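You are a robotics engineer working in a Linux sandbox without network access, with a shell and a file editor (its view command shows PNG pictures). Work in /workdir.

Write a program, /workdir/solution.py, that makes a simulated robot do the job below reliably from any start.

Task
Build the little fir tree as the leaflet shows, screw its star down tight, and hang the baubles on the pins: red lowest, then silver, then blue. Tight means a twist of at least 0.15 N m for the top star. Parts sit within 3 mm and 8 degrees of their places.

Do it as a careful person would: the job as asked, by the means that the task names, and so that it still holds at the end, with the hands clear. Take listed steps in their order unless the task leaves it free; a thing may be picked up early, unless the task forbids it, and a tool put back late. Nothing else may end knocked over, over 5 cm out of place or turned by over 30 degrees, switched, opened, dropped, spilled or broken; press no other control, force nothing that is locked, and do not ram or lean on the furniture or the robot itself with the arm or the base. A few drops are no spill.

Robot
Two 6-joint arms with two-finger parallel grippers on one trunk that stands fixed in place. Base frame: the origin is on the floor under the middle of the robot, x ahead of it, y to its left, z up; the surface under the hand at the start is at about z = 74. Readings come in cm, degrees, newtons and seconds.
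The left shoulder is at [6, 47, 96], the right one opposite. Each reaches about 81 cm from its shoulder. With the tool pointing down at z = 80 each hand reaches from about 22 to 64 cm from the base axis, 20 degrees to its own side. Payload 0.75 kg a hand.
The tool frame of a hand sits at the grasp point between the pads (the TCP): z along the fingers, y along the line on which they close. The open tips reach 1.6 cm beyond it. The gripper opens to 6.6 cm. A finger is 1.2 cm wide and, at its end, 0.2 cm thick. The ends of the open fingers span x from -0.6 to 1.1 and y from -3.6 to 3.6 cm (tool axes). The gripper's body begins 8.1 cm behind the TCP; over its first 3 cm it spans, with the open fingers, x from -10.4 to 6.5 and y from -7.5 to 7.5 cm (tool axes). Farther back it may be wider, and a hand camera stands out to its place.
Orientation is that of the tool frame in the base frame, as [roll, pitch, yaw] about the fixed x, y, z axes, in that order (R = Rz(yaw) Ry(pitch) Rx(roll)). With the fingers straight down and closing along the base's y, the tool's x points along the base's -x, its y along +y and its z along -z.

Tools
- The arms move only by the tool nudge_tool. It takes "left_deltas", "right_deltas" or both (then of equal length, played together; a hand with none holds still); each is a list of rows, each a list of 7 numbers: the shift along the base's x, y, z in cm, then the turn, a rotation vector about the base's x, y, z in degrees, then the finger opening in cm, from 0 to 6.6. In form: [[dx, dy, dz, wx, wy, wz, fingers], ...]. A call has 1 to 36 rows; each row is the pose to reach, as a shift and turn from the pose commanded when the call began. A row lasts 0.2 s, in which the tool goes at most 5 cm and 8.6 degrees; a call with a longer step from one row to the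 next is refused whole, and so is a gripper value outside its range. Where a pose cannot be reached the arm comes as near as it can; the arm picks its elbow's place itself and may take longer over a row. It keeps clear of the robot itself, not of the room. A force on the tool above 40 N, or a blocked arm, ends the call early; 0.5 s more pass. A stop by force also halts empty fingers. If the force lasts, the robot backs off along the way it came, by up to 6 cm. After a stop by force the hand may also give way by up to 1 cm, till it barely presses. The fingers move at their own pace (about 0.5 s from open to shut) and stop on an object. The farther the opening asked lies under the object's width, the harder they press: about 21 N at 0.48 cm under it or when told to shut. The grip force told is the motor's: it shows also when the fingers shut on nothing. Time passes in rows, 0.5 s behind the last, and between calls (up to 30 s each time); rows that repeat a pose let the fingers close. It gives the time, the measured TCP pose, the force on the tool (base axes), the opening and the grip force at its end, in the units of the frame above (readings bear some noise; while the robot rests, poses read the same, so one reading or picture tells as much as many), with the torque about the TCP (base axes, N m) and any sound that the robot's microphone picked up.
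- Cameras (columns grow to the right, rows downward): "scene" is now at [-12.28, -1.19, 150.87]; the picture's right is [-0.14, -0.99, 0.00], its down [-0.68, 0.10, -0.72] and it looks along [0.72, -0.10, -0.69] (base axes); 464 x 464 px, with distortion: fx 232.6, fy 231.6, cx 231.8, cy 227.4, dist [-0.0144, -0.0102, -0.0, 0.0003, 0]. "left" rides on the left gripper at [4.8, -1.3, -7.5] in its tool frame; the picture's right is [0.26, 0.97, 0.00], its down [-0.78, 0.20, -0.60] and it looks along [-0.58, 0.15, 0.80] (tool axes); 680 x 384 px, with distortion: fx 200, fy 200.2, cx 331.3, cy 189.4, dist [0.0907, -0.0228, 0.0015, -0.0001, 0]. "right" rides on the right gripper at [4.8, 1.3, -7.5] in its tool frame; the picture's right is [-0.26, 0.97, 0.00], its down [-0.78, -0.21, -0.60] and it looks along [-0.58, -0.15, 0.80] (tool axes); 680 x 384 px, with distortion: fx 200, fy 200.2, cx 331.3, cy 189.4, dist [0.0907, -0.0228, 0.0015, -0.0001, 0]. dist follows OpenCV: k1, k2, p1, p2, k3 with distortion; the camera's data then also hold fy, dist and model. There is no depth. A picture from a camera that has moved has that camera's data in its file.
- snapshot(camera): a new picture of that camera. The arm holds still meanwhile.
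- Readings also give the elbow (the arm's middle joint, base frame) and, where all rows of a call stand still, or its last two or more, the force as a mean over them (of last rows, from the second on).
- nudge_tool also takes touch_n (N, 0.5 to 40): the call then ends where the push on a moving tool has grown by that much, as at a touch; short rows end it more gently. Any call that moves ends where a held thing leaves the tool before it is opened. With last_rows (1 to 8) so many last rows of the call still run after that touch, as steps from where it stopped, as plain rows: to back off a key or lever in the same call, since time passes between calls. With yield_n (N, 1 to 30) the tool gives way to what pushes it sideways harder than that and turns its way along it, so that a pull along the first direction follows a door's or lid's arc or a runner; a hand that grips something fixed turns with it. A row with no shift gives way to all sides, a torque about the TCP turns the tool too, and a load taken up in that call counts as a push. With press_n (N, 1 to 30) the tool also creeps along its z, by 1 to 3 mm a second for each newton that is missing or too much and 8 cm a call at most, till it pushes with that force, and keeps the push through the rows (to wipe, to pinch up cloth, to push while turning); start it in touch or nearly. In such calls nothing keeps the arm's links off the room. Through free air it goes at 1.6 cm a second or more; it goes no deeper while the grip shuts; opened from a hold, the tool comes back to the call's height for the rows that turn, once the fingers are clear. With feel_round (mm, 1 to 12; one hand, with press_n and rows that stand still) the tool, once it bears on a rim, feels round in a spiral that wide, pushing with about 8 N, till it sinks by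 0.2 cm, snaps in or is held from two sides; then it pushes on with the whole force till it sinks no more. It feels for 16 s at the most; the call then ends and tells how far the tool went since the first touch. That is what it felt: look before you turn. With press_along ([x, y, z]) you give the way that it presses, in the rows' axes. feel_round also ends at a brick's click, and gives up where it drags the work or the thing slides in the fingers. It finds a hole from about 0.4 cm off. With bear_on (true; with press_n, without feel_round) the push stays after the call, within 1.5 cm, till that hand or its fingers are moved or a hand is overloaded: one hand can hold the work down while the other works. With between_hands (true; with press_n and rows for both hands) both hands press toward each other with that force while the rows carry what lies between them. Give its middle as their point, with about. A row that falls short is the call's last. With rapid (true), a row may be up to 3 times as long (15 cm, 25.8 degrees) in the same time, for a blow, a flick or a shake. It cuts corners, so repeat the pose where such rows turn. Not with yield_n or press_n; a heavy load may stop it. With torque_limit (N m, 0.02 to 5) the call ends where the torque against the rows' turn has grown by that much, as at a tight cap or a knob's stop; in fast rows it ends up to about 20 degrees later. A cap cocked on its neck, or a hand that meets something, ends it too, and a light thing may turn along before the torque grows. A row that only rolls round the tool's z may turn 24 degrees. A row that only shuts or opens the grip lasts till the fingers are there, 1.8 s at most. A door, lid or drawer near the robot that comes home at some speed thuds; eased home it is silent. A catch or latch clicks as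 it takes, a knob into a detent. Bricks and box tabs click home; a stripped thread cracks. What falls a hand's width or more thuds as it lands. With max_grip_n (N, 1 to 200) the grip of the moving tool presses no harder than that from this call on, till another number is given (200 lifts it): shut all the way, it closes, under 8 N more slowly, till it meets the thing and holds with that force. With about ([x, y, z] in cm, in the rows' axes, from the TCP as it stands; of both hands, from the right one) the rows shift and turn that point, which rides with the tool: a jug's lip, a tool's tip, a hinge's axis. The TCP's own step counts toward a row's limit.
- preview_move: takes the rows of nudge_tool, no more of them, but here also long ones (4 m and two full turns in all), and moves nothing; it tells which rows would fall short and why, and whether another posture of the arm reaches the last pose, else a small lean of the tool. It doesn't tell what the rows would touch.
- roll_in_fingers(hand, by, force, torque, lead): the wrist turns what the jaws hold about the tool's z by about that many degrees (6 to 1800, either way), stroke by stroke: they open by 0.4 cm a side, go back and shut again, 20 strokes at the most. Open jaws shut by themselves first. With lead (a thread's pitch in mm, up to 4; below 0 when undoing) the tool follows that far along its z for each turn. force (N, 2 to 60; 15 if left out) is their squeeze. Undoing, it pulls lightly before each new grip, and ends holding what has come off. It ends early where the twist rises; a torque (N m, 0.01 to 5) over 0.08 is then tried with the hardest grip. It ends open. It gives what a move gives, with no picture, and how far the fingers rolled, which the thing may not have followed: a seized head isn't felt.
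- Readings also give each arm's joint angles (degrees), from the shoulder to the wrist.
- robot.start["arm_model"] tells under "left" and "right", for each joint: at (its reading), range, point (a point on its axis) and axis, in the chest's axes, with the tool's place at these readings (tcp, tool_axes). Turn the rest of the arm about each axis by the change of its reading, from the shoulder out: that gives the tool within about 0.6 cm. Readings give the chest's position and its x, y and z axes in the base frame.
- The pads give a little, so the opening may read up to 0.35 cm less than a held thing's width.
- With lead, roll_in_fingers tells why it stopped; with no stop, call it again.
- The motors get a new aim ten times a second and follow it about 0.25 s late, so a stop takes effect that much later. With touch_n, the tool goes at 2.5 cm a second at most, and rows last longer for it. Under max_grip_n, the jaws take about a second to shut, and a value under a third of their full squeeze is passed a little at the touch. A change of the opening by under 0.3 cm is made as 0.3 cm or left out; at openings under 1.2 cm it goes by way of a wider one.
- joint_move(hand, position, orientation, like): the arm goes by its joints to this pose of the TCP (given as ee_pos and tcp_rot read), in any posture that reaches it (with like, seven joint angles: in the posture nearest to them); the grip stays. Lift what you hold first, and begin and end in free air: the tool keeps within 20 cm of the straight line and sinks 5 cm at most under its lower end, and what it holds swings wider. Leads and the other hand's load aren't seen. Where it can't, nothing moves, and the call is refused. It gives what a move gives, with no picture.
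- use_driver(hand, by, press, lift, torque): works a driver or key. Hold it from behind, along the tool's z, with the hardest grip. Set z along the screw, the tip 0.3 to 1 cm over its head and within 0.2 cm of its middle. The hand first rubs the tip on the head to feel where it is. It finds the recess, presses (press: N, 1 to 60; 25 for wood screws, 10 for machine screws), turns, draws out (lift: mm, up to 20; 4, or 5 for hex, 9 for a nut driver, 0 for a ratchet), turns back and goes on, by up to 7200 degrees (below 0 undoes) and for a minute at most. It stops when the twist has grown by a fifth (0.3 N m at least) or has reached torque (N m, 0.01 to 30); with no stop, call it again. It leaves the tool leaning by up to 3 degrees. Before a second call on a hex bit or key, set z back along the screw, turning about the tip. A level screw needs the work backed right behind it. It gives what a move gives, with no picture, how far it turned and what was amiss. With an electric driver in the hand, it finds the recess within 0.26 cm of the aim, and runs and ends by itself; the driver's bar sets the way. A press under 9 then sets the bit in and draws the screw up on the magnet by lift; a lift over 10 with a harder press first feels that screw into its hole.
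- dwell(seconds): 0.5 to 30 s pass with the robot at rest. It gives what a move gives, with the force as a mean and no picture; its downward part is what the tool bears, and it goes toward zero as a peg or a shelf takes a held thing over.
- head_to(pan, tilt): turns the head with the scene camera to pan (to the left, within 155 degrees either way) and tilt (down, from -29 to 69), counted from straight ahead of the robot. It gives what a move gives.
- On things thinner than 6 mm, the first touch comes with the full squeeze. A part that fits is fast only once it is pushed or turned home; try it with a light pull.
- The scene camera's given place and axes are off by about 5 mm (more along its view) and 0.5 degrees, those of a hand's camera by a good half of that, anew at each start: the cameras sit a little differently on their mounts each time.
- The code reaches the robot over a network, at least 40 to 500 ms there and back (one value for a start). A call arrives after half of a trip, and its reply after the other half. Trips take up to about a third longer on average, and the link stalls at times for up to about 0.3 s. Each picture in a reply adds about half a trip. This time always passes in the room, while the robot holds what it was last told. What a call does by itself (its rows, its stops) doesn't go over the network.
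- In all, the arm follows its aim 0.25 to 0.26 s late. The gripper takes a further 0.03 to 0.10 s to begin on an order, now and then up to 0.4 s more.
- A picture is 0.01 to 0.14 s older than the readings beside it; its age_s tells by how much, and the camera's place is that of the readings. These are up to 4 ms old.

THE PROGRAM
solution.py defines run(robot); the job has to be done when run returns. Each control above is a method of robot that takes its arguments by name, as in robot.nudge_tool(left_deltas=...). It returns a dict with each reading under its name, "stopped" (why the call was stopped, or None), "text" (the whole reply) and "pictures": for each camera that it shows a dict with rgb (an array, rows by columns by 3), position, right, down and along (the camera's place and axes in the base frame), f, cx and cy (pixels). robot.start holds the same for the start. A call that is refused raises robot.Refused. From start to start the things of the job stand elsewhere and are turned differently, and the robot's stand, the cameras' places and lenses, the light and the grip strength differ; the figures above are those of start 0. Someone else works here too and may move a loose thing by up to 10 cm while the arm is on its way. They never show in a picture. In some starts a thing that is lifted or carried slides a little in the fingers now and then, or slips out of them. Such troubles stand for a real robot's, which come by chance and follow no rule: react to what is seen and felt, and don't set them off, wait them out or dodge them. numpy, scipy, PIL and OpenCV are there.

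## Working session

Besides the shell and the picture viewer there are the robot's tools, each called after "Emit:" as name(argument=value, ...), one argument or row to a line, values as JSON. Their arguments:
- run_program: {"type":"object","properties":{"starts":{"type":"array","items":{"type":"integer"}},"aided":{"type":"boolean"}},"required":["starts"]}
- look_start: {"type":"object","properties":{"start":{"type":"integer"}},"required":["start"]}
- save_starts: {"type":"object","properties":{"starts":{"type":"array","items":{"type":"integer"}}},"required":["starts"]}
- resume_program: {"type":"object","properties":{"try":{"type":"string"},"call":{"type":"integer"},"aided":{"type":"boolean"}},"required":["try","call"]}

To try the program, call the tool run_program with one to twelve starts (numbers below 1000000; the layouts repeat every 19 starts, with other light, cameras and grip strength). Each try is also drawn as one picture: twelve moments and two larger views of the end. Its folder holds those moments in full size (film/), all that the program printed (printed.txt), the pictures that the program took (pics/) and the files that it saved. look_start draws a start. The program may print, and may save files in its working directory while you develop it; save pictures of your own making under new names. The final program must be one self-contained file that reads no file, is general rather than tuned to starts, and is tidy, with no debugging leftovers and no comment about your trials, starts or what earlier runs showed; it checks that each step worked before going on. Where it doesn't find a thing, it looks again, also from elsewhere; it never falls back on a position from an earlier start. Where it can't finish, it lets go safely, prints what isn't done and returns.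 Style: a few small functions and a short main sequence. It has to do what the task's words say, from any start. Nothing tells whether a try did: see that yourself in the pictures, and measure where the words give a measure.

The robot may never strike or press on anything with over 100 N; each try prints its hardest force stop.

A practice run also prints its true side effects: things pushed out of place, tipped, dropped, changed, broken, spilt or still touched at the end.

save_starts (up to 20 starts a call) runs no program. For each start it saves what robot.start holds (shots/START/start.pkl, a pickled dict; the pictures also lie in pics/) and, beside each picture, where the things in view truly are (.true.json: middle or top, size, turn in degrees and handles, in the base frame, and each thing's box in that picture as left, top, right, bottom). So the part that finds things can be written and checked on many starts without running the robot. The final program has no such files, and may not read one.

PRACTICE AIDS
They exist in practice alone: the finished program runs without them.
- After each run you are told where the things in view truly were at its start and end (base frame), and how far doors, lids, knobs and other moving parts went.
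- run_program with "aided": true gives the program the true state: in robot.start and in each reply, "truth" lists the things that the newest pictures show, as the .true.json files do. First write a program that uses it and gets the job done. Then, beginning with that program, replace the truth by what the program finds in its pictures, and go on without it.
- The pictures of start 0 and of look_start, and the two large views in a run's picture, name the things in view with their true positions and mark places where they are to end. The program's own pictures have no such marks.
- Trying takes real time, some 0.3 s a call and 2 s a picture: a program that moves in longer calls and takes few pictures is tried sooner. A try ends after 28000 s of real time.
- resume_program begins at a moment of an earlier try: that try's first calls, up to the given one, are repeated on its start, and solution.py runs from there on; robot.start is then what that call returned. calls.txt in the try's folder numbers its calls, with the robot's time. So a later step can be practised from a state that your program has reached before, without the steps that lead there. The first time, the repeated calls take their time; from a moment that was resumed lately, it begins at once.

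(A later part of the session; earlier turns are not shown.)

```bash
cd /workdir; cat w/src/70_moves.py
```

```text
# ------------------------------------------------------------------ moving

def free_path(room, arm, pose):
    """A short joint path to the pose that keeps the hand and its load clear of everything, and the room it has to spare."""
    q, obstacles, options = arm.solve(pose), room.obstacles(arm), []
    lifts = np.outer([0, 5, 10, 16, 24], [0, -1, 0, 0, 0.5, 0])
    swerves = RANDOM.normal(size=(300, 6)) * np.outer(np.linspace(0.3, 1.6, 300), [12, 12, 15, 25, 20, 25])
    for detour in np.r_[lifts, swerves]:
        path = np.r_[[arm.goal], arm.joint_path(q, detour, count=5)]
        poses = arm.pose_at(path)
        gaps = room.gap(arm, poses, max(arm.width, arm.opening), obstacles, loaded=True)
        gone = np.r_[0, np.cumsum(length(np.diff(place(poses), axis=0)))]
        needed = np.minimum(WIDE, np.minimum(gaps[0] + 0.2 * gone, gaps[-1] + 0.2 * (gone[-1] - gone)) - 0.2)
        slack = np.minimum(path - arm.LOW, arm.HIGH - path).min(-1)
        options.append((min((gaps - needed).min(), slack.min() - min(slack[0] - 0.5, -3)), path))
        if options[-1][0] >= 0:
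            break
    return max(options, key=lambda option: option[0])


def travel(room, arm, pose):
    """Takes the hand through free air, by way of its rest if need be."""
    if not arm.exact:
        arm.jump(arm.pose)
    spare, path = free_path(room, arm, pose)
    if spare < -0.6 and pose is not arm.rest:
        park(room, arm)
        spare, path = free_path(room, arm, pose)
    if spare < -1:
        LOG.stuck = getattr(LOG, 'stuck', []) + [(copy.deepcopy(state()), arm.side, pose, spare, arm.width, arm.partner.joints)]; pickle.dump(LOG.stuck, open('stuck.pkl', 'wb'))
        raise Trouble(f'no free way for the {arm.side} arm')
    arm.follow(np.r_[path[1:], path[-1:]])


def park(room, *arms):
    for arm in arms:
        if length(place(arm.pose) - place(arm.rest)) > 2:
            travel(room, arm, arm.rest)


@contextlib.contextmanager
def way_back(arm, pose):
    """Takes the hand straight back to this pose if there is trouble."""
    try:
        yield
    except Trouble:
        arm.line(pose, step=0.8)
        raise


# ----------------------------------------------------------------- looking

SWEEP = [(57, 33, 88, 40, 110), (55, 26, 88, 85, 120), (25, 21, 88, 45, 120), (36, 20, 89, 30, 115), (37, 42, 88, 35, 120),
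         (25, 49, 94, -5, 70), (30, 22, 91, -35, 90), (54, 23, 89, -70, 95), (57, 26, 88, -100, 110), (59, 25, 90, -130, 120),
         (41, 20, 90, -145, 70), (57, 46, 88, -105, 100), (46, 49, 90, -95, 85), (28, 39, 87, -90, 120)]


def glances(room, arm, point, count=2, distance=13.0, rise=55.0):
    """New views of the point from different sides. They also tell how the hand's load sits."""
    views, held = [], []
    for _ in range(count):
        travel(room, arm, plan_look(room, arm, point, distance, rise, views))
        view = arm.look()
        views.append(view.without(carry_balls(arm.pose, room.load(arm))))
        held.append(view.within(arm.pose))
    for part in room.on(arm):
        refit_held(part, held)
    return views


def refit(part, views):
    """Corrects the pose of a loose part; tells whether the views show it about there."""
    pose = fit(part.kind.shape, part.pose, views, (0.5, 0.5, 0.5, 20, 20, 20), reach=0.4)
    score = merit(part.kind, pose, views)
    if score < SURE:
        score, pose = max((score + 0.05, pose), identify(part.kind, place(part.pose), views), key=lambda guess: guess[0])
    if score > LIKELY:
        part.put(pose, part.base)
    return score > LIKELY


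def refit_held(part, views):
    """Corrects how the part sits in the hand, from views that are counted from that hand."""
    roll = 15 if part.kind in BAUBLES or (part.kind is STAR and part.base.width > 2) else 1.5
    kind = replace(BEAD, marks=None) if part.kind is BEAD else part.kind
    part.seat = search(kind, part.seat, views, (0.6, 0.04, 0.6, roll, 15, roll))
    if part.kind in STACK and kind.shown(part.seat, views) < 0.28:
        part.seat = search(kind, part.seat, views, (0.6, 0.04, 0.6, roll, 50, roll))
    if part.kind in BAUBLES and len(views) > 2:
        part.seat = find_ring(kind, part.seat, views)


def cross_check(part, views):
    """Corrects how the part sits in the hand with the other hand's views; returns these, shifted to agree with the holder."""
    holder, anchor = part.base, shift(part.kind.grip.anchor * Z)
    body = replace(part.kind, shape=part.kind.blob, marks=None) if part.kind in BAUBLES else part.kind
    seen = search(body, part.pose, views, (0.4, 0.4, 0.4, 12, 12, 12))
    views = [view.within(shift(place(seen @ anchor) - place(part.pose @ anchor))) for view in views]
    refit_held(part, [view.within(holder.pose) for view in [holder.look(), *views]])
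    return views


def second_opinion(room, part, point, rise):
    """The free hand's views of the held part at its work; none if it can't get there."""
    helper, views = part.base.partner, []
    with contextlib.suppress(Trouble):
        views = cross_check(part, glances(room, helper, point, rise=rise))
    park(room, helper)
    return views


def tree_kind(room):
    """The tree as it now looks: its bare post, its two topmost parts, and the ends of the boughs below these."""
    covered = max([POT] + [part.seat[2, 3] + part.kind.rise for part in room.on(room.stand)])
    shapes, greens = [STAND.shape[STAND.shape[:, 2] > covered]] + [STAND.blob] * (len(room.stacked) < 4), []
    for part in room.stacked:
        shape, reach = part.kind.shape, part.kind.reach
        ends = (np.abs(shape[:, 0]) > reach - 3.5) & (shape[:, 2] > -0.3) & (reach > 0)
        shapes.append(posed(shape if part in room.stacked[-2:] else shape[ends], part.seat))
        if reach:
            greens.append(marks(carry(part.seat, grid(reach * np.array([-0.7, -0.55, -0.4, 0.4, 0.55, 0.7]), [-0.9, 0.9], [0.4])), GREEN))
    return replace(STAND, shape=np.concatenate(shapes), marks=np.concatenate(greens) if greens else None)


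def refit_tree(room, views):
    """Corrects the stand's pose; tells whether the views show it within a few centimetres of there."""
    tree, start = tree_kind(room), upright([*place(room.stand.pose)[:2], TABLE], heading(room.stand.pose[:3, 0]))
    shape, spread = tree.shape, (0.4, 0.4, 0.2, 0.1, 0.1, 1.0 if tree.marks is None else 4.0)
    wide, close = grid(*2 * [np.linspace(-4.2, 4.2, 29)], [0]), grid(*2 * [np.linspace(-0.8, 0.8, 9)], np.linspace(-0.4, 0.4, 5))
    guesses = [start, best_of(shape, shift(wide) @ start, views, 2)]
    if tree.marks is not None:
        turned = (shift(wide)[:, None] @ start @ spin(2, np.arange(-90, 90, 7.5))).reshape(-1, 4, 4)
        greenness = np.concatenate([staining(tree.marks, piece, views) for piece in np.array_split(turned, 10)])
        guesses.append(settle(tree, turned[np.argsort(-greenness)[:1200]], views, spread))
    poses = np.array([fit(shape, best_of(shape, shift(close) @ guess, views, 1), views, spread, reach=0.25) for guess in guesses])
    scores = tree.shown(poses, views)
    pose = poses[scores.argmax()]
    if tree.marks is None:
        found = max(scores.max(), evidence(shape[length(shape[:, :2]) < 1.7], pose, views)[0]) > 0.23
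    else:
        found = scores.max() > 0.35 and evidence(shape, pose, views)[0] > 0.18
    LOG.score = scores
    if found:
        room.stand.put(upright(place(pose), heading(pose[:3, 0])))
    return found


def spot_pot(room):
    """Where the head's camera sees the stand's pot."""
    view = View(room.robot.snapshot(camera='scene')['pictures']['scene'])
    xs = np.arange(18, 70, 0.4)
    points = grid(xs, np.arange(-36, 36, 0.4), [TABLE + POT - 1])
    red = np.nan_to_num(STAND.likeness(tints_at(points, [view], within=200))).reshape(len(xs), -1)
    radii = length(grid(*[0.4 * np.arange(-22, 23)] * 2)).reshape(45, 45)
    score = cv2.filter2D(red, -1, (radii < 6) - 0.5 * ((radii > 7) & (radii < 9)), borderType=cv2.BORDER_CONSTANT)
    return points[score.argmax()] * [1, 1, 0] + TABLE * Z


def find_tree(room, arm):
    """Finds the stand and its turn wherever it now is."""
    park(room, *room.arms)
    stand = room.stand
    stand.put(upright(spot_pot(room), heading(stand.pose[:3, 0])))
    views = glances(room, arm, place(stand.pose) + (16 if len(room.stacked) > 3 else 12) * Z, 3, 17.0, 40.0)
    if len(room.stacked) < 2:
        refit_tree(room, views)
        shifts = shift(grid(*2 * [np.linspace(-0.2, 0.2, 5)], [0]))
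        stand.put(best_of(tree_kind(room).shape, shifts[:, None] @ stand.pose @ spin(2, np.arange(-45, 45)), views, 0))
    if not refit_tree(room, views):
        raise Trouble('the stand is not to be seen')
    return views


def look_at_tree(room, arm, height=POST - 1.5):
    """Measures the tree's place with the arm that is to work on it; returns the views."""
    views = glances(room, arm, place(room.stand.pose) + height * Z, rise=35.0)
    return views if refit_tree(room, views) else find_tree(room, arm)


def add_found(room, floor, views, least):
    """Looks in the views for all parts that are not known."""
    missing = list(KIT)
    for part in room.parts[1:]:
        missing.remove(part.kind)
    taken = [*room.obstacles(), *room.mistaken]
    room.parts += [Part(*found) for found in census(missing, floor, views, taken, least)]


def sweep(room, stray=0.0):
    """Views of the whole table, each arm on its own side, from about `stray` off the usual places."""
    views = []
    for arm in room.arms:
        park(room, arm.partner)
        for x, y, z, towards, pitch in SWEEP:
            start = [x, y * arm.sign, z] + stray * RANDOM.uniform([-1, -1, 0], 1)
            poses = shift(start + np.outer(range(12), [-0.5, 1.5 * arm.sign, 0.3])) @ pointing(towards * arm.sign, pitch)
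            free = (room.gap(arm, poses, OPEN, room.obstacles(arm)) > WIDE) & (arm.slack(poses) > -3)
            if free.any():
                travel(room, arm, poses[free.argmax()])
                views.append(arm.look())
    return views


def nearer_arm(room, point):
    return room.arms[int(point[1] < place(room.stand.pose)[1] + 3)]


def search_round(room, part):
    """Looks for a part that is not where it should be, round the spot below that place."""
    point = room.floor(place(part.pose)[None])[0]
    room.parts.remove(part)
    arm = nearer_arm(room, point)
    with contextlib.suppress(Trouble):
        park(room, arm.partner)
        add_found(room, room.floor_near(point, 18), glances(room, arm, point, 5, 21.0, 60.0), LIKELY)


def inspect(room, part):
    """Looks closely at a loose part and its neighbours, and searches round it if it is gone. Returns the arm and its views."""
    point = place(part.pose)
    arm = nearer_arm(room, point)
    park(room, arm.partner)
    views = glances(room, arm, point, distance=13.0 + 0.4 * part.kind.reach)
    if not refit(part, views):
        search_round(room, part)
        room.mistaken.append([*point, 1.5])
        raise Trouble(f'the {part.kind.name} is not where it was')
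    for other in room.on(None):
        if other is not part and length(place(other.pose) - point) < 6:
            refit(other, views)
    return arm, views


# ---------------------------------------------------------------- handling

def close_on(arm, part, grip):
    arm.grip(0)
    if abs(arm.width - grip.width + 0.1) > 0.4:
        arm.grip(grip.opening)
        raise Trouble(f'the {arm.side} hand missed the {part.kind.name}')


def take(room, arm, part, grip, grasp, views):
    """Closes the fingers on the part, after a last look from just before it."""
    grasp = grasp @ shift(grip.dip * Z)
    hover, arm.opening = part.pose @ grasp @ shift(-HOVER * Z), grip.opening
    travel(room, arm, hover)
    views = [*views, arm.look()]
    pose = search(part.kind, part.pose, views, (0.3, 0.3, 0.3, 1.5, 1.5, 1.5))
    if part.kind.shown(pose, views[-1:]) < 0.17:
        raise Trouble(f'the {part.kind.name} is not where it was')
    with way_back(arm, hover):
        arm.line(*backed(pose @ grasp, 1.5, 0), step=0.9)
        close_on(arm, part, grip)
    part.base, part.seat = arm, inverse(grasp)


def feel(arm, part):
    """Looks how the part sits in the hand; tells whether that is as before."""
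    before = part.seat
    refit_held(part, [arm.look().within(arm.pose)])
    change = difference(part.seat, before)
    return length(change[:3]) < 0.3 and length(change[3:]) < 6


def pick(room, arm, part, grip, grasp, views):
    try:
        take(room, arm, part, grip, grasp, views)
    except Trouble:
        search_round(room, part)
        raise
    arm.line(shift(5 * Z) @ arm.pose_at(arm.goal), step=1.2)
    feel(arm, part)


def approach(room, part, target):
    """Brings the held part to the start of its way to the target; returns that way."""
    arm, way = part.base, plan_way(room, part.base, part, target)[0]
    travel(room, arm, shift(unit(place(way[0]) - place(way[1]))) @ way[0] @ inverse(part.seat))
    return way


def present(room, part, target):
    """Approaches the target until the part is seen to sit still in the hand; returns the way there."""
    for _ in range(3):
        way = approach(room, part, target)
        if feel(part.base, part):
            break
    part.base.line(way[0] @ inverse(part.seat), step=0.4)
    return way


def let_go(part, target, base):
    """Opens the fingers and backs off."""
    arm = part.base
    target.part, target.arm, target.grasp = part, arm, inverse(part.seat)
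    arm.grip(target.grip.opening)
    part.put(part.pose, base)
    arm.line(*backed(arm.pose_at(arm.goal), 2.5, target.retreat), step=1.2)


def lay_down(room, part):
    target = OnTable(room, part)
    part.base.line(present(room, part, target)[-1] @ inverse(part.seat), step=1.0)
    let_go(part, target, None)


def put_aside(room, part):
    """Moves a loose part to a free spot; tells whether there was room."""
    arm, views = inspect(room, part)
    target = OnTable(room, part)
    grasp = cost_of(plan_move, room, arm, part, target)[0]
    if grasp is not None:
        pick(room, arm, part, target.grip, grasp, views)
        lay_down(room, part)
    return grasp is not None


def hand_over(room, part, target):
    """Passes the part to the other hand; tells whether there was a way to."""
    giver, taker, first = part.base, part.base.partner, inverse(part.seat)
    park(room, taker)
    try:
        meeting = plan_meeting(room, part, giver, first, plan_second_grasp(room, taker, part, first, target))
    except Trouble:
        return False
    travel(room, giver, meeting @ first)
    views = glances(room, taker, place(part.pose @ shift((part.kind in BAUBLES) * RING * Z)), rise=20.0)
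    cross_check(part, views)
    take(room, taker, part, target.grip, plan_second_grasp(room, taker, part, inverse(part.seat), target, here=True), views)
    giver.grip(part.kind.grip.opening)
    giver.line(*backed(giver.pose_at(giver.goal), 2, HOVER), step=1.2)
    feel(taker, part)
    return True


def cost_of(plan, *arguments):
    """The result and the cost of a plan; the cost is infinite if there is none."""
    try:
        return plan(*arguments)
    except Trouble:
        return None, np.inf


def pick_for(room, part, target):
    """Picks a loose part up, if possible with a grasp that suits its target; tells whether there was room."""
    arm, views = inspect(room, part)
    grasp, cost = cost_of(plan_move, room, arm, part, target)
    grip = target.grip
    if cost > 1.8:
        with contextlib.suppress(Trouble):
            grasp, grip = plan_handover(room, arm, part, target), part.kind.grip
    if grasp is not None:
        pick(room, arm, part, grip, grasp, views)
    return grasp is not None


def loose_parts(room, kind):
    """The loose parts of this kind; if none is known, the whole table is searched."""
    parts = [part for part in room.nearest(place(room.stand.pose)) if part.kind is kind]
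    if not parts:
        views = sweep(room, stray=4.0)
        room.parts = [part for part in room.parts if part.base or part.kind not in look_alikes(kind)]
        add_found(room, room.floor_near(0 * X, 99), views, POSSIBLE)
        if kind not in [part.kind for part in room.on(None)]:
            room.mistaken = []
        raise Trouble(f'no {kind.name} was in sight')
    return parts


def fetch(room, target):
    """Gets a part for the target into a hand that can take it there."""
    part = room.held()
    if part and part.kind is not target.kind:
        lay_down(room, part)
    if not room.held():
        parts = loose_parts(room, target.kind)
        part = next((part for part in parts if pick_for(room, part, target)), None)
        if not part:
            any(put_aside(room, other) for other in room.nearest(place(parts[0].pose))[:3])
            raise Trouble(f'there was no room to pick the {target.kind.name} up')
    suits = abs(part.base.width - target.grip.width) < 0.6
    cost = cost_of(plan_way, room, part.base, part, target)[1] if suits else np.inf
    if cost > 1.8 and not hand_over(room, part, target) and cost == np.inf:
        raise Trouble(f'the {part.kind.name} sits badly in the hand')
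    park(room, part.base.partner)
    return part
```

```bash
cd /workdir; cat w/src/60_plans.py
```

```text
# ---------------------------------------------------------------- planning
# A way of doing something is made from a row of numbers between 0 and 1, and the search
# keeps the row whose poses leave most room. Poses come as [step along the way, row, 4, 4].

TIGHT, WIDE, HOVER = 0.4, 2.0, 6.0


@dataclass
class Stage:
    """Straight moves of one arm through these tool poses, each of which should keep its margin."""
    arm: Arm
    poses: np.ndarray
    opening: float
    obstacles: np.ndarray
    margins: tuple
    loaded: bool = False


def ease(room, stages, cost, bound):
    """For each row the least share of any margin that it keeps. Only the most promising are tried in full."""
    score = np.minimum(bound, 1.5) + np.zeros(len(cost))
    for stage in stages:
        leaps = np.abs(np.diff(stage.arm.solve(stage.poses), axis=0)).max((0, 2), initial=0)
        lowest = (stage.poses[..., 2, :3] @ hand_points(stage.opening).T).min(-1) + stage.poses[..., 2, 3]
        score = np.min([score, stage.arm.slack(stage.poses).min(0) / 6, (90 - leaps) / 10, (lowest.min(0) - TABLE) / TIGHT], 0)
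    tried = np.union1d(np.argsort(cost - score)[:150], np.flatnonzero(score > 0.6)[:200])
    result = score - 100
    for stage in stages:
        for poses, margin in zip(stage.poses, stage.margins):
            gaps = room.gap(stage.arm, poses[tried], stage.opening, stage.obstacles, stage.loaded)
            score[tried] = np.minimum(score[tried], gaps / margin)
    result[tried] = score[tried]
    return result


def choose(room, design, size, what, count=4000):
    """The best result of `design`, and its cost. `design` turns rows into (stages, cost, bound on ease, results)."""
    for _ in range(3):
        u = RANDOM.random((count, size))
        for scatter in (0.06, 0.04, 0.02, 0.01, 0):
            stages, cost, bound, results = design(u)
            cost = cost + np.zeros(len(u))
            eases = ease(room, stages, cost, bound)
            order = np.argsort(cost - np.minimum(3 * eases - 1.4, np.minimum(eases, 0.75 + 0.25 * eases)))[:10]
            u = np.clip(np.r_[u[order], np.tile(u[order], (8, 1)) + RANDOM.normal(size=(80, size)) * scatter], 0, 0.9999)
        if eases[order[0]] > 0.45:
            return results[..., order[0], :, :], cost[order[0]] + max(0, 1 - eases[order[0]])
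    raise Trouble(f'no room to {what}')


def backed(poses, *distances):
    return np.array([poses @ shift(-distance * Z) for distance in distances])


def raised(poses, *heights):
    return np.array([shift(np.multiply.outer(height, Z)) @ poses for height in heights])


def taking(room, arm, part, grip, grasps):
    """The stages, the cost and the bound on ease of picking the part up with these grasps."""
    tool = part.pose @ grasps
    stages = [Stage(arm, backed(tool, HOVER, 1.5, 0), grip.opening, room.obstacles(arm), (1.2, TIGHT, TIGHT)),
              Stage(arm, raised(tool, 0, 5), grip.width, room.obstacles(arm, [part]), (TIGHT, 1.2))]
    depth = (inverse(grasps) @ [0, 0, grip.anchor, 1])[:, 2]
    cost = 0.5 * depth + 0.6 * np.abs(tool[:, 2, 1])
    return stages, cost, (hand_gap(grasps, grip.width, part.kind.balls) + 0.5) / TIGHT


def blindness(arm, part, grasps):
    """A cost for grasps that show the hand's own camera a bough edge-on, or hide a bauble's ring from it."""
    if part.kind in BOUGHS:
        return np.maximum(0.5 - np.abs(unit(place(grasps @ arm.mount))[:, 2]), 0)
    if part.kind not in BAUBLES:
        return 0.0
    sight = unit(place(grasps @ arm.mount) - RING * Z)
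    line = with_radius(RING * Z + np.linspace(0.5, 6, 8)[:, None] * sight[:, None], 0.7)
    free = np.minimum(hand_gap(grasps, part.kind.grip.width, line), ball_gap(line, part.kind.balls[:1]))
    return 0.5 * np.clip(-free, 0, 1)


def leaving(room, arm, part, target, tool):
    """The stages of bringing the part to its target along these tool poses, letting go and backing off."""
    opening, obstacles = target.grip.opening, np.r_[room.obstacles(skip=[part]), arm.partner.balls(arm.partner.rest)]
    return [Stage(arm, tool, target.grip.width, obstacles, (1.2,) + (TIGHT,) * (len(tool) - 1)),
            Stage(arm, backed(tool[-1], 0, 2.5, target.retreat), opening, obstacles, (TIGHT, TIGHT, 1.5))]


class Target:
    """Where a part is to go. `ways` makes its poses from the hover to the release, their cost and a bound on their ease."""
    size, grip, retreat = 0, None, 7.0

    def __init__(self, room, kind):
        self.room, self.kind, self.grip = room, kind, self.grip or kind.grip
        self.part = self.arm = self.grasp = None    # what was let go there, by which arm, and from which grasp


class OnPost(Target):
    """The seat of the stack's part number `level`."""
    size = 3

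    def __init__(self, room, level):
        super().__init__(room, STACK[level])
        height = POT + 2 * sum(kind.rise for kind in STACK[:level]) + self.kind.rise
        self.seat = upright(height * Z, 90 * (level // 2 % 2))
        self.entry = STUD + self.kind.rise - height

    def ways(self, u):
        if self.kind in BOUGHS:
            turned = spin(2, 180 * np.floor(2 * u[:, 0]))
        else:
            turned = spin(2, 360 * u[:, 0]) @ spin(0, 180 * np.floor(2 * u[:, 1]))
        drop = np.minimum(0.1 + 3 * u[:, 2], self.entry - 2.8).clip(0.1)
        return raised(self.room.stand.pose @ self.seat @ turned, self.entry + 1.5, (self.entry + drop) / 2, drop), 0.25 * drop, 9


class OnStud(Target):
    """The star's place on the tip of the stud, with room for its first turn."""
    size, grip, retreat = 1, BY_PLATE, 3.5
    TURNS = np.linspace(0, -300, 6)

    def ways(self, u):
        start = upright(place(self.room.stand.pose) + (STUD + STAR_FOOT) * Z, 360 * u[:, 0])
        return np.r_[raised(start, 1.5), start @ spin(2, self.TURNS[:, None])], 0, 9


class OnPin(Target):
    """The pin at one `end` (0 or 180 degrees) of a bough."""
    size = 4
    WAY = np.array([[4, 0, 0], [2.2, 0, 0], [0.75, 0, 0], [0.7, 0, -0.25]])     # of the ring, counted from the pin's root

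    def __init__(self, room, tier):
        super().__init__(room, BAUBLES[tier])
        self.tier, self.end = tier, 0

    def choose_end(self, arm):
        """Takes the free pin that is nearest to the arm."""
        hung = [part for part in self.room.on(self.room.stand) if part.kind is self.kind]
        self.end = 0
        along = self.root[:3, 0] * [1, 1, 0]
        towards = place(self.bough.pose) - place(hung[0].pose) if hung else arm.shoulder - place(self.bough.pose)
        self.end = 0 if along @ towards > 0 else 180

    @property
    def bough(self):
        return next(part for part in self.room.parts if part.kind is BOUGHS[self.tier])

    @property
    def root(self):
        """The pose at the pin's root, with x along the pin."""
        return self.bough.pose @ spin(2, self.end) @ shift([self.bough.kind.reach + 0.1, 0, -0.07]) @ spin(1, -PIN_SLOPE)

    def ways(self, u):
        swing, twist, tip = (2 * u[:, :3] - 1).T * [[60], [35], [22]]
        hanging = spin(0, swing) @ spin(1, tip) @ spin(2, twist + 180 * np.floor(2 * u[:, 3])) @ shift(-RING * Z)
        way = self.root @ shift(self.WAY)[:, None] @ hanging
        return way, (swing / 70) ** 2 + (twist / 45) ** 2 + 0.3 * ((tip - 10) / 30) ** 2, 9


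class OnTable(Target):
    """A free, flat spot away from the tree and the boughs' rests, where a part can be laid, if possible as it last lay."""
    size = 5

    def __init__(self, room, part):
        super().__init__(room, part.kind)
        self.load, self.lying = part, shift(-place(part.lay)) @ part.lay
        self.grip = ASKEW if part.kind in BOUGHS else self.grip

    def ways(self, u):
        room, tilt = self.room, (2 * u[:, 3:] - 1) ** 3 * (30 if self.kind in BOUGHS else 150)
        lying = spin(2, 360 * u[:, 2]) @ turn(np.c_[tilt, 0 * u[:, 0]]) @ self.lying
        lowest = (lying[:, 2, :3] @ self.kind.balls[:, :3].T - self.kind.balls[:, 3]).min(1)
        spots = room.floor(np.c_[room.front + 8 + 26 * u[:, 0], 96 * u[:, 1] - 48, u[:, 0]])
        pose = shift(spots + np.outer(0.2 - lowest, Z)) @ lying
        reach = self.kind.reach + 2.5
        around = carry(pose, grid([-reach, -reach / 2, 0, reach / 2, reach], [-2.5, 2.5], [-2.5, 2.5]))
        flat = (np.ptp(room.floor(around)[..., 2], axis=1) < 0.1) & (around[..., 0].min(1) > room.front + 3)
        flat &= room.steps[0].gap(spots - 0.5 * Z) > 0
        apart = ball_gap(with_radius(around, 0.0), room.obstacles(skip=[self.load]))
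        return raised(pose, 4, 0), length(tilt) / 60, np.minimum(apart / 2, length((spots - place(room.stand.pose))[:, :2]) - 16) - 9 * ~flat


class WorkSpot(Target):
    """A place on the table where both arms reach the whole tree and one comes straight down on its top."""
    size, YAW = 2, -30

    def ways(self, u):
        room, (left, right) = self.room, self.room.arms
        spots = np.c_[room.front + 6.5 + 20 * u[:, 0], 30 * u[:, 1] - 12, np.full(len(u), TABLE)]
        boards = np.min([step.gap(spots) for step in room.steps], 0)
        loose = ball_gap(with_radius(spots[:, None], 0.0), room.obstacles(skip=[room.stand]))
        cost = 0.08 * length(spots - right.shoulder) + 0.15 * np.maximum(36 - spots[:, 0], 0) + 0.2 * np.maximum(10 - loose, 0)
        bound = np.minimum(boards - 5.7, 53.5 - length((spots - left.shoulder)[:, :2]))
        start = room.stand.lay
        way = [upright(spots + share * (place(start) - spots), self.YAW + share * (heading(start[:3, 0]) - self.YAW)) for share in (0.75, 0.5, 0.25, 0)]
        return np.r_[raised(np.array(way), 2.5)[0], way[-1:]], cost, bound


def plan_move(room, arm, part, target):
    """A grasp that both picks the part up and brings it to its target."""
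    def design(u):
        grasps, (way, price, limit) = target.grip.grasps(u), target.ways(u[:, 4:])
        stages, cost, bound = taking(room, arm, part, target.grip, grasps)
        cost += price + blindness(arm, part, grasps)
        return stages + leaving(room, arm, part, target, way @ grasps), cost, np.minimum(bound, limit), grasps
    return choose(room, design, 4 + target.size, f'move the {part.kind.name}', count=12000)


def plan_way(room, arm, part, target):
    """The way to the target for a part as it sits in the hand, and its cost."""
    def design(u):
        way, cost, bound = target.ways(u)
        return leaving(room, arm, part, target, way @ inverse(part.seat)), cost, bound, way
    return choose(room, design, target.size, f'place the {part.kind.name}', count=1500)


def plan_second_grasp(room, arm, part, first, target, here=False):
    """A grasp for the target that can be made while the other hand holds the part with the grasp `first`, maybe just `here`."""
    grip, holder = target.grip, with_radius(carry(first, hand_points(part.kind.grip.width)), 0.0)
    opened = with_radius(carry(first, hand_points(part.kind.grip.opening)), 0.0)

    def design(u):
        grasps, (way, cost, bound) = grip.grasps(u), target.ways(u[:, 4:])
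        gaps = [hand_gap(grasps, grip.width, part.kind.balls) + 0.7, hand_gap(grasps, grip.opening, part.kind.balls),
                hand_gap(grasps, grip.width, opened), hand_gap(grasps, grip.width, holder)]
        gaps += [hand_gap(poses, grip.opening, holder) for poses in backed(grasps, 0, 2)]
        gaps.append(hand_gap(grasps, grip.width, carry_balls(first @ shift(-2 * Z) @ inverse(first), opened)))
        stages = leaving(room, arm, part, target, way @ grasps)
        if here:
            stages.append(Stage(arm, backed(part.pose @ grasps, HOVER, 0), grip.opening, room.obstacles(arm), (1.0, 0.1)))
        return stages, cost + blindness(arm, part, grasps), np.minimum(np.min(gaps, 0) / TIGHT, bound), grasps
    return choose(room, design, 4 + target.size, f'take the {part.kind.name} over', count=3000)[0]


def plan_meeting(room, part, giver, first, second):
    """A pose of the part at which one hand can give it and the other can take it."""
    obstacles = room.obstacles(skip=[part])

    def design(u):
        poses = shift([28, -20, 84] + u[:, :3] * [26, 40, 30]) @ pointing(360 * u[:, 3], 180 * u[:, 4] - 90, 360 * u[:, 5])
        holds = ((giver, poses @ first), (giver.partner, poses @ second))
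        stages = [Stage(arm, backed(tool, 0, HOVER), 4.0, obstacles, (2 * WIDE, WIDE)) for arm, tool in holds]
        one, two = (arm.links(tool) for arm, tool in holds)
        apart = length(one[:, :, None, :3] - two[:, None, :, :3]).min((1, 2)) - 8
        return stages, 0.02 * (poses[:, 2, 3] - 84), apart / 8, poses
    return choose(room, design, 6, f'hand the {part.kind.name} over', count=12000)[0]


def plan_pick(room, arm, part, liking=np.zeros(3)):
    """Any grasp that picks the part up; `liking` favours some directions of the tool."""
    def design(u):
        grasps = part.kind.grip.grasps(u)
        stages, cost, bound = taking(room, arm, part, part.kind.grip, grasps)
        return stages, grasps[:, :3, 2] @ liking + cost, bound, grasps
    return choose(room, design, 4, f'pick the {part.kind.name} up', count=12000)[0]


def plan_handover(room, giver, part, target):
    """A grasp to pick the part up with, from which the other hand can take it to its target."""
    for _ in range(6):
        with contextlib.suppress(Trouble):
            first = plan_pick(room, giver, part, RANDOM.normal(size=3) * 0.4)
            plan_meeting(room, part, giver, first, plan_second_grasp(room, giver.partner, part, first, target))
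            return first
    raise Trouble(f'no way to hand the {part.kind.name} over')


def plan_look(room, arm, point, distance, rise, earlier):
    """A tool pose whose camera has a free view down on the point, from another side than the earlier views."""
    obstacles = room.obstacles(arm)
    screens = obstacles[(length(obstacles[:, :3] - point) > 2.2) & (length(obstacles[:, :3] - point) < distance)]

    def design(u):
        further = u[:, 5] ** 3
        aims = shift(point) @ pointing(360 * u[:, 0], rise + 50 * u[:, 1] - 25, 360 * u[:, 2]) @ shift(-np.outer(distance * (1 + further), Z))
        tool = aims @ spin(1, 10 + 22 * u[:, 3]) @ spin(0, 70 * u[:, 4] - 35) @ shift(-place(arm.mount))
        shares = np.linspace(0.3, 0.85, 6)
        sight = place(aims)[:, None] + shares[:, None] * (point - place(aims))[:, None]
        cone = with_radius(sight, 1.8 * shares)
        free = np.min([ball_gap(cone, screens), hand_gap(tool, arm.width, cone),
                       ball_gap(with_radius(carry(inverse(tool), sight), 1.8 * shares), room.load(arm))], 0)
        line = with_radius(point + np.linspace(1.4, 7, 8)[:, None] * unit(place(aims) - point)[:, None], 0.5)
        hidden = -np.minimum(ball_gap(line, screens[screens[:, 3] > 1]), hand_gap(arm.partner.pose, arm.partner.width, line))
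        cost = np.abs(arm.solve(tool) - arm.goal).max(-1) / 250 + length(u[:, [1, 3, 4]] - 0.5) ** 2 + 3 * further
        cost += np.maximum(-free, 0) + 2 * np.maximum(hidden, 0)
        cost += sum(np.maximum(50 - angle(place(aims) - point, view.eye - point), 0) / 25 for view in earlier)
        return [Stage(arm, tool[None], arm.width, obstacles, (WIDE,), loaded=True)], cost, 9, tool
    return choose(room, design, 6, 'look', count=8000)[0]
```

```bash
cd /workdir; cat w/src/80_job.py
```

```text
# ----------------------------------------------------------------- the job

def survey(room):
    """Calibrates the arms and finds the furniture and the parts."""
    for arm in room.arms:
        arm.jump(arm.rest)
    room.stand = Part(STAND, upright(spot_pot(room)))
    room.parts = [room.stand]
    room.solids += [block([0, 120], [-90, 90], [0, TABLE + 6]), Hull(np.r_[grid([57, 99], [-45, 45], [TABLE]), grid([73, 99], [-45, 45], [102])])]
    room.keep_out = with_radius(raised(room.stand.pose, 10, 13)[:, :3, 3], 8.0)
    views = sweep(room)
    for arm in room.arms:
        park(room, *room.arms)
        room.stand.put(upright(spot_pot(room)))
        room.keep_out = with_radius(raised(room.stand.pose, 9, 12, 15, 18)[:, :3, 3], 3.0)
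        views += glances(room, arm, place(room.stand.pose) + 12 * Z, 4, 19.0, 42.0)
    park(room, *room.arms)
    calibrate(room.arms, views)
    for arm in room.arms:
        balance(arm, [view for view in views if view.arm is arm])
    room.solids, room.keep_out = list(FIXTURES), np.zeros((0, 4))
    map_furniture(room, views)
    refit_tree(room, views[-8:])
    add_found(room, room.floor_near(0 * X, 99), views, POSSIBLE)
    LOG.views = views


def move_stand(room):
    """Sets the stand where both arms reach the whole tree."""
    stand, target = room.stand, WorkSpot(room, STAND)
    for part in room.on(None):
        if ball_gap(part.balls, with_radius(between(place(stand.pose), [36, 3, TABLE], 1.0), 7.5)) < 0:
            put_aside(room, part)
    find_tree(room, room.arms[1])
    stand.put(upright(place(stand.pose), target.YAW + wrap(heading(stand.pose[:3, 0]) - target.YAW, 90)))
    park(room, *room.arms)
    arm = min(room.arms, key=lambda arm: cost_of(plan_move, room, arm, stand, target)[1])
    views = look_at_tree(room, arm)
    take(room, arm, stand, STAND.grip, plan_move(room, arm, stand, target)[0], views)
    try:
        arm.line(shift(2.5 * Z) @ arm.pose_at(arm.goal), step=1.2)
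        arm.line(*plan_way(room, arm, stand, target)[0] @ inverse(stand.seat), step=1.0)
    finally:
        let_go(stand, target, None)
        stand.put(upright([*place(stand.pose)[:2], TABLE], heading(stand.pose[:3, 0])))
    look_at_tree(room, arm)


def sink(part, pose, enough):
    """Lowers the part towards this pose, wiggling it where it catches; tells whether it got below the height `enough`."""
    arm, phase = part.base, np.linspace(0, 4 * np.pi, 17)
    swing = np.c_[np.cos(phase), np.sin(phase), np.zeros((17, 3)), 20 * np.sin(1.5 * phase)]
    arm.line(pose @ inverse(part.seat), step=0.4)
    for size in (0.1, 0.18, 0.26, 0.34):
        if part.pose[2, 3] > enough:
            if part.pose[2, 3] - part.kind.rise < TABLE + POST - 0.4:
                arm.grip(0, force=6)    # a light grip lets the part line up with the post
            arm.line(*moved(pose, size * swing) @ inverse(part.seat), pose @ inverse(part.seat))
    return part.pose[2, 3] < enough


def slide_on(room, target):
    """Fetches the next part and slides it down the post."""
    part = fetch(room, target)
    arm = part.base
    look_at_tree(room, arm)
    way = present(room, part, target)
    top, end = way[0, 2, 3] - 1.5, way[-1, 2, 3]
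    shoulder = top - (STUD - POST) - 1.2
    stops = top - 1.2, *np.linspace(shoulder, min(shoulder, end), 1 + int(max(shoulder - end + 2.4, 0) / 2.5))
    with way_back(arm, way[0] @ inverse(part.seat)):
        for stop in stops:
            if not sink(part, shift((stop - end) * Z) @ way[-1], max(stop + 0.6, top - target.entry + 0.25)):
                break
        if part.pose[2, 3] > top - 0.6 or length((place(part.pose) - place(room.stand.pose))[:2]) > 0.55:
            raise Trouble(f'the {part.kind.name} does not go onto the post')
    arm.line(arm.pose)
    let_go(part, target, room.stand)


def height_on_post(room, target, views):
    """Finds the part on the post; returns how far above its seat it is, or None if it isn't there."""
    part, seat = target.part, place(room.stand.pose @ target.seat)
    poses = raised(shift(seat - place(part.pose)) @ part.pose, *np.arange(0, target.entry, 0.15))
    pose = poses[np.argmax(part.kind.shown(poses, views, 1) + 0.05 * (np.arange(len(poses)) == 0))]
    part.put(fit(part.kind.shape, pose, views, (0.2, 0.2, 0.3, 3, 3, 5), reach=0.3), room.stand)
    return part.pose[2, 3] - seat[2] if part.kind.shown(part.pose, views) > 0.33 else None


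def stack(room, target):
    """Puts the next part on the post and checks its seat."""
    if not target.part:
        slide_on(room, target)
    part, arm = target.part, target.arm
    views = glances(room, arm, place(room.stand.pose @ target.seat), rise=35.0)
    height = height_on_post(room, target, views)
    if height is None or height > 0.3:
        views = find_tree(room, arm) + glances(room, arm, place(room.stand.pose @ target.seat), rise=35.0)
        height = height_on_post(room, target, views)
    if height is None:
        target.part = None
        search_round(room, part)
        raise Trouble(f'the {part.kind.name} is not on the post')
    if height > 0.3:
        take(room, arm, part, target.grip, target.grasp, views)
        target.part = None
        arm.line(shift((target.entry + 1.5 - height) * Z) @ arm.pose_at(arm.goal), step=0.8)
        raise Trouble(f'the {part.kind.name} stuck on the post')
    part.seat = upright(place(target.seat), heading(part.seat[:3, 0]))
    room.stacked.append(part)


# ---------------------------------------------------------------- the star

TIGHT_TWIST = 0.21      # N m as read, which includes the wrist's own friction
LAST_ROLL = 150


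def start_star(room, target):
    """Fetches the star, dabs it about until the stud is in its hole, and gives it a first turn."""
    star = fetch(room, target)
    arm = star.base
    look_at_tree(room, arm, STUD - 1)
    present(room, star, target)
    views = second_opinion(room, star, place(room.stand.pose) + (STUD + 1) * Z, rise=15.0)
    if views:
        refit_tree(room, views)
    tip = upright(place(room.stand.pose) + (STUD + STAR_FOOT) * Z, heading(star.pose[:3, 0]))
    grasp = inverse(star.seat)
    with way_back(arm, arm.pose):
        for offset in np.r_[[0 * X], circle(0.13, 0, 6), [0 * X], circle(0.26, 0, 12)]:
            arm.line(*raised(shift(offset) @ tip, 0.5, 0.2, -0.75) @ grasp, step=0.25)
            if star.pose[2, 3] < tip[2, 3] - 0.35:
                break
            arm.line(shift(offset + 0.5 * Z) @ tip @ grasp, step=0.4)
        else:
            raise Trouble('the star does not go onto the stud')
    try:
        arm.line(*upright([*place(star.pose)[:2], tip[2, 3] - 1.25], heading(tip[:3, 0]) + target.TURNS) @ grasp)
        arm.line(arm.pose)
    finally:
        let_go(star, target, room.stand)


def look_at_star(room, star):
    """Finds the star on the tree with the nearer arm. Returns that arm, its views, and the star's height above its seat or None."""
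    for _ in range(2):
        arm = min(room.arms, key=lambda arm: length(arm.shoulder - place(star.pose)))
        park(room, arm.partner)
        views = look_at_tree(room, arm, STUD)
        seat = place(room.stand.pose) + (POT + 2 * sum(kind.rise for kind in STACK) + STAR_FOOT) * Z
        poses = raised(upright(seat, np.arange(0, 180, 4)), 0, 0.25, 0.5).reshape(-1, 4, 4)
        pose = fit(STAR.shape, poses[STAR.shown(poses, views, 1).argmax()], views, (0.2, 0.2, 0.3, 1, 1, 5), reach=0.3)
        LOG.score = STAR.shown(pose, views)
        if STAR.shown(pose, views) > 0.35:
            star.put(upright(place(pose), heading(pose[:3, 0])), room.stand)
            return arm, views, pose[2, 3] - seat[2]
    return arm, views, None


def screw(arm, star):
    """Turns the held star down, half a turn at a time, until it resists. Pressing keeps the stand from turning too soon."""
    axis, grasp = shift(place(star.pose)), shift(-place(star.pose)) @ arm.pose
    start, end = 0.0, arm.roll(arm.pose) - LAST_ROLL

    def turned(yaw, press=0.0):
        return shift(-press * Z) @ axis @ spin(2, yaw) @ grasp

    def resists(yaw):
        arm.line(turned(yaw, 1.0))
        return arm.torque[2] > TIGHT_TWIST

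    for _ in range(14):
        for yaw in np.linspace(start, end, int((start - end) / 20) + 2):
            if resists(yaw) and resists(yaw - 8):
                return
        axis, start = shift(-0.05 * Z) @ axis, end + 180
        arm.line(turned(end), step=0.5)
        arm.grip(OPEN)
        arm.line(*turned(np.linspace(end, start, 7)))
        close_on(arm, star, BY_PLATE)
    raise Trouble('the star does not get tight')


@contextlib.contextmanager
def holding_star(room, target, arm, views):
    """Holds the star that is on the tree, with the wrist ready for a clockwise turn."""
    star, grasps = target.part, BY_PLATE.grasps(np.array([[0, 0, 0, 0.5], [0.5, 0, 0, 0.5]]))
    take(room, arm, star, BY_PLATE, grasps[np.abs(arm.roll(star.pose @ grasps) + 70).argmin()], views)
    try:
        yield
        arm.line(arm.pose)
    finally:
        let_go(star, target, room.stand)


def crown(room, target):
    """Screws the star down tight and checks its seat."""
    if not target.part:
        start_star(room, target)
    star = target.part
    arm, views, height = look_at_star(room, star)
    if height is None:
        target.part = None
        search_round(room, star)
        raise Trouble('the star is not on the stud')
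    with holding_star(room, target, arm, views):
        screw(arm, star)
    height = look_at_star(room, star)[2]
    if height is None or height > 0.25:
        raise Trouble('the star is not down on the top bough')


def turn_tree(room, top, degrees):
    """Turns the whole tree clockwise by its tight star."""
    while degrees > 10:
        arm, views, _ = look_at_star(room, top.part)
        with holding_star(room, top, arm, views):
            axis, before = shift(place(top.part.pose)), room.stand.pose
            stroke = min(degrees, LAST_ROLL - arm.roll(arm.pose))
            arm.line(*axis @ spin(2, np.linspace(0, -stroke, 12)) @ inverse(axis) @ arm.pose, step=0.8)
            room.stand.put(before @ spin(2, -stroke))
        look_at_tree(room, arm, 12)
        degrees -= stroke


# ------------------------------------------------------------- the baubles

def refit_pin(room, target, views):
    """Corrects the tree's pose from views of the target's pin; tells whether they show it."""
    bough = target.bough
    shape = bough.kind.shape[length(carry(bough.pose, bough.kind.shape[:, :3]) - place(target.root)) < 5]
    shifts = shift(grid(*3 * [np.linspace(-0.5, 0.5, 5)]))
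    guess = best_of(shape, shifts[:, None] @ bough.pose @ spin(2, np.arange(-12, 12.1, 1.5)), views, 1)
    pose = fit(shape, guess, views, (0.3, 0.3, 0.3, 0.3, 0.3, 2), reach=0.25)
    LOG.score = evidence(shape, pose, views)[0]
    found = evidence(shape, pose, views)[0] > 0.25
    if found:
        room.stand.put(pose @ inverse(bough.seat))
    return found


def look_at_pin(room, arm, target, count=2, drop=0.0):
    """Measures the pin's place with the arm that is to work on it; returns the views."""
    for _ in range(2):
        views = glances(room, arm, place(target.root) - drop * Z, count, rise=35.0)
        if refit_pin(room, target, views):
            return views
        find_tree(room, arm)
    raise Trouble('the pin is not to be seen')


def easiest_turn(room, target):
    """Chooses the pin; returns by how much the tree should turn so that the next bauble is easily hung there."""
    part = loose_parts(room, target.kind)[0]
    arm, start, options = nearer_arm(room, place(part.pose)), room.stand.pose, []
    target.choose_end(arm)
    facing = heading(target.root[:3, 0]) - heading(arm.shoulder - place(start))
    for degrees in np.r_[0, np.sort((facing + np.array([-55, -10, 30])) % 360)]:
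        room.stand.put(start @ spin(2, -degrees))
        options.append((cost_of(plan_move, room, arm, part, target)[1] + 0.3 * (degrees > 0), degrees))
        if options[-1][0] < 1.2:
            break
    room.stand.put(start)
    return min(options)[1]


def check_ring(room, part, target, views):
    """Measures ring and pin anew, if possible with the free hand too; returns the ring's place counted from the pin's root."""
    more = second_opinion(room, part, place(part.pose @ shift(RING * Z)), rise=35.0)
    if more:
        refit_pin(room, target, views + more)
    else:
        feel(part.base, part)
    return place(inverse(target.root) @ part.pose @ shift(RING * Z))


def hang_on(room, target, top):
    """Fetches a bauble and slips its ring over the pin."""
    if not room.held():
        turn_tree(room, top, easiest_turn(room, target))
    part = fetch(room, target)
    arm = part.base
    views = look_at_pin(room, arm, target)
    present(room, part, target)
    check_ring(room, part, target, views)
    way = approach(room, part, target)
    with way_back(arm, arm.pose):
        arm.line(*way[:3] @ inverse(part.seat), step=0.4)
        ring = check_ring(room, part, target, views)
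        if ring[0] > 1.3 or length(ring[1:]) > 0.7:
            raise Trouble(f'the ring of the {part.kind.name} missed the pin')
        arm.line(shift(target.root[:3, :3] @ (target.WAY[-1] - ring)) @ arm.pose, step=0.4)
    let_go(part, target, room.stand)


def hangs(room, target, views):
    """Tells whether the views show the target's bauble hanging from its pin."""
    part = target.part
    below = upright(carry(target.root, 0.3 * X[None])[0] - (RING + 0.5) * Z, heading(target.root[:3, 0]))
    part.put(search(part.kind, below, views, (0.5, 0.5, 0.3, 6, 6, 25)), room.stand)
    LOG.score = merit(part.kind, part.pose, views)
    return merit(part.kind, part.pose, views) > 0.2


def decorate(room, target, top):
    """Hangs a bauble on the pin, if it has none, and checks that it is there."""
    if not target.part:
        hang_on(room, target, top)
    arm = nearer_arm(room, place(target.root))
    park(room, arm.partner)
    if not any(hangs(room, target, look_at_pin(room, arm, target, count, drop=1.2)) for count in (2, 4)):
        part, target.part = target.part, None
        search_round(room, part)
        raise Trouble(f'the {target.kind.name} does not hang on its pin')


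# ------------------------------------------------------- the main sequence

def recover(room, afresh):
    """Searches for what has slipped out of the fingers; to start afresh, lays down what they still hold."""
    part = room.held()
    if part:
        part.base.grip(0)
        if part.base.width < 0.3:
            part.base.grip(OPEN)
            part.put(part.pose)
            search_round(room, part)
        elif afresh:
            lay_down(room, part)


def attempt(room, step, *arguments, tries=12):
    """Does a step of the job, again if need be; tells whether it worked."""
    for failures in range(tries):
        try:
            if failures:
                recover(room, afresh=failures % 3 == 0)
            step(room, *arguments)
            return True
        except (Trouble, ValueError, room.robot.Refused) as trouble:
            print(trouble)
    return False


def stand_back(room):
    """Lays down what the hands still hold and takes them clear."""
    recover(room, afresh=True)
    park(room, *room.arms)


def job(room):
    """The steps in their order, each as its words, its function and that function's arguments."""
    top, pins = OnStud(room, STAR), [OnPin(room, tier) for tier in (0, 0, 1, 1, 2, 2)]
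    return [('find the parts', survey), ('set the stand within reach', move_stand),
            *[(f'put the {kind.name} on the post', stack, OnPost(room, level)) for level, kind in enumerate(STACK)],
            ('screw the star down', crown, top),
            *[(f'hang a {pin.kind.name}', decorate, pin, top) for pin in pins],
            *[(f'check a {pin.kind.name}', decorate, pin, top) for pin in pins]]


def run(robot):
    room = Room(robot)
    steps = job(room)
    while steps and attempt(room, *steps[0][1:]):
        steps.pop(0)
    attempt(room, stand_back, tries=3)
    print('Not done: ' + ', '.join(step[0] for step in steps) if steps else 'The tree is built and decorated.')
```

```bash
cd /workdir; grep -n "" runs/027_start62/log.txt | sed -n '1,24p' | cut -c1-170; echo ...; awk '$1>=425 && $1<=465' runs/027_start62/log.txt | cut -c1-190; grep -h "tree False" runs/02[4-7]*/log.txt /dev/null -H | cut -c1-150
```

```text
1:3 3s pot [45.6  3.2 74. ]
2:58 91s pot [45.6  3.2 74. ]
3:70 128s pot [45.6  3.2 74. ]
4:81 165s tree True [0.66 0.66] [44.94  3.48 74.02] -0.1 [-0.66  0.28  0.02 -0.1 ]
5:81 165s found 18 
6:81 165s MARK 1 survey cpu 82
7:82 165s pot [45.6  3.2 74. ]
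8:88 212s tree True [0.58 0.58] [45.01  3.51 74.15] -0.2 [-0.59  0.31  0.15 -0.08]
9:88 212s tree True [0.6 0.6] [45.01  3.49 74.1 ] -5.2 [ 0.   -0.02 -0.05 -0.02]
10:89 218s plan stand left cost 5.12 pitch 45
11:89 218s plan stand right cost 5.13 pitch 57
12:93 227s tree True [0.51 0.51] [44.91  3.51 74.13] -5.2 [-0.11  0.01  0.03  0.  ]
13:93 227s plan stand left cost 5.13 pitch 56
14:97 235s closed stand left 0.88 [0.08 0.15 0.05]
15:98 237s way cost 5.08
16:99 241s let go stand left lag [-0.03 -0.13  0.37] f [-3.9  5.7 13.6] 
17:105 252s tree False [0.02 0.14] [35.85  4.3  74.  ] -29.9 [0. 0. 0. 0.]
18:108 263s pot [36. -4. 74.]
19:114 278s tree True [0.58 0.58] [35.74 -3.51 73.96] -29.9 [-0.26  0.49 -0.04  0.03]
20:114 278s tree True [0.59 0.59] [35.75 -3.5  73.96] -25.9 [ 0.01  0.01 -0.   -0.02]
21:114 278s MARK 2 move_stand cpu 91
22:119 293s refit sleeve True 0.65 [ 31.94 -32.99  76.1 ] [-0.03  0.    0.05 -0.21  1.23 -0.  ]
23:119 293s plan sleeve right cost 0.85 pitch 50
24:123 305s closed sleeve right 2.84 [ 0.06  0.07 -0.  ]
...
441 1062s found 18 [('star', [34.7, -44.2, 75.7])]
441 1062s PRINT the right hand missed the star
445 1073s refit star True 0.65 [ 34.75 -44.15  75.73] [0.01 0.01 0.07 0.06 0.38 0.14]
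449 1101s refit star True 0.70 [ 34.75 -44.17  75.71] [ 0.   -0.02 -0.03  0.01  0.09  0.14]
449 1101s plan star right cost 0.96 pitch 60
454 1116s closed star right 2.25 [-0.03  0.08  0.06]
456 1118s held star 1 0.47 [-0.11  0.02  0.76 -2.83 15.5   1.92]
456 1118s way cost 0.07
458 1123s held star 1 0.47 [-0.05  0.    0.1  -1.54  0.98  2.15]
460 1126s let go star right lag [-0.07  0.1   0.18] f [-2.1 -1.5  1.5] 
462 1130s PRINT there was no room to pick the star up
runs/024_start38/log.txt:580 1210s tree False [0.15 0.15] [31.16  0.1  73.86] -25.6 [0. 0. 0. 0.]
runs/024_start38/log.txt:589 1232s tree False [0.21 0.21] [29.3 -1.1 74. ] -83.6 [0. 0. 0. 0.]
runs/024_start38/log.txt:589 1232s tree False [0.2 0.2] [29.3 -1.1 74. ] -88.6 [0. 0. 0. 0.]
runs/024_start38/log.txt:593 1246s tree False [0.09 0.2 ] [28.4  0.4 74. ] -25.6 [0. 0. 0. 0.]
runs/024_start38/log.txt:601 1263s tree False [0.21 0.21] [27.2 -1.4 74. ] 28.4 [0. 0. 0. 0.]
runs/024_start38/log.txt:601 1263s tree False [0.22 0.22] [27.2 -1.4 74. ] 29.4 [0. 0. 0. 0.]
runs/024_start38/log.txt:605 1276s tree False [0.12 0.18] [28.4  0.4 74. ] -25.6 [0. 0. 0. 0.]
runs/024_start39/log.txt:572 1156s tree False [0.14 0.2 ] [33.3   2.6  74.17] -11.3 [0. 0. 0. 0.]
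runs/024_start39/log.txt:640 1331s tree False [0.21 0.21] [35.92  5.34 74.13] 97.6 [0. 0. 0. 0.]
runs/024_start39/log.txt:744 1576s tree False [0.2 0.2] [35.55  5.34 74.19] -59.0 [0. 0. 0. 0.]
runs/024_start39/log.txt:869 1844s tree False [0.19 0.19] [35.25  5.99 74.14] -157.8 [0. 0. 0. 0.]
runs/024_start39/log.txt:877 1867s tree False [0.22 0.22] [35.4  6.  74. ] -171.8 [0. 0. 0. 0.]
runs/024_start39/log.txt:877 1867s tree False [0.23 0.23] [35.4  6.  74. ] -169.8 [0. 0. 0. 0.]
runs/024_start41/log.txt:606 1249s tree False [0.22 0.23] [35.9  6.3 74. ] -80.2 [0. 0. 0. 0.]
runs/024_start41/log.txt:606 1249s tree False [0.22 0.22] [35.9  6.3 74. ] -76.2 [0. 0. 0. 0.]
runs/024_start41/log.txt:610 1256s tree False [0.11 0.17] [35.6  7.2 74. ] -30.2 [0. 0. 0. 0.]
runs/024_start41/log.txt:682 1434s tree False [0.21 0.21] [35.51  6.46 73.99] -59.6 [0. 0. 0. 0.]
runs/024_start42/log.txt:644 1406s tree False [0.2  0.16] [36.84  5.27 73.95] 75.3 [0. 0. 0. 0.]
runs/024_start42/log.txt:848 1939s tree False [0.17 0.18] [36.22  5.92 73.92] 20.2 [0. 0. 0. 0.]
runs/024_start48/log.txt:335 717s tree False [0.17 0.17] [35.98  4.94 73.91] -31.1 [0. 0. 0. 0.]
runs/024_start48/log.txt:439 931s tree False [0.18 0.21] [35.9  7.4 74. ] -30.6 [0. 0. 0. 0.]
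runs/024_start48/log.txt:439 931s tree False [0.18 0.21] [35.9  7.4 74. ] -31.6 [0. 0. 0. 0.]
runs/025_start46/log.txt:628 1443s tree False [0.27 0.24 0.34] [36.87  5.18 73.9 ] 77.0 [0. 0. 0. 0.]
runs/026_start50/log.txt:609 1507s tree False [0.33 0.34 0.31] [36.63  5.2  73.88] 74.3 [0. 0. 0. 0.]
runs/027_start53/log.txt:104 244s tree False [0.03 0.03] [36.51  4.25 74.  ] -30.2 [0. 0. 0. 0.]
runs/027_start56/log.txt:889 2112s tree False [0.29 0.29 0.28] [35.53  5.11 74.11] 27.4 [0. 0. 0. 0.]
runs/027_start62/log.txt:105 252s tree False [0.02 0.14] [35.85  4.3  74.  ] -29.9 [0. 0. 0. 0.]
```

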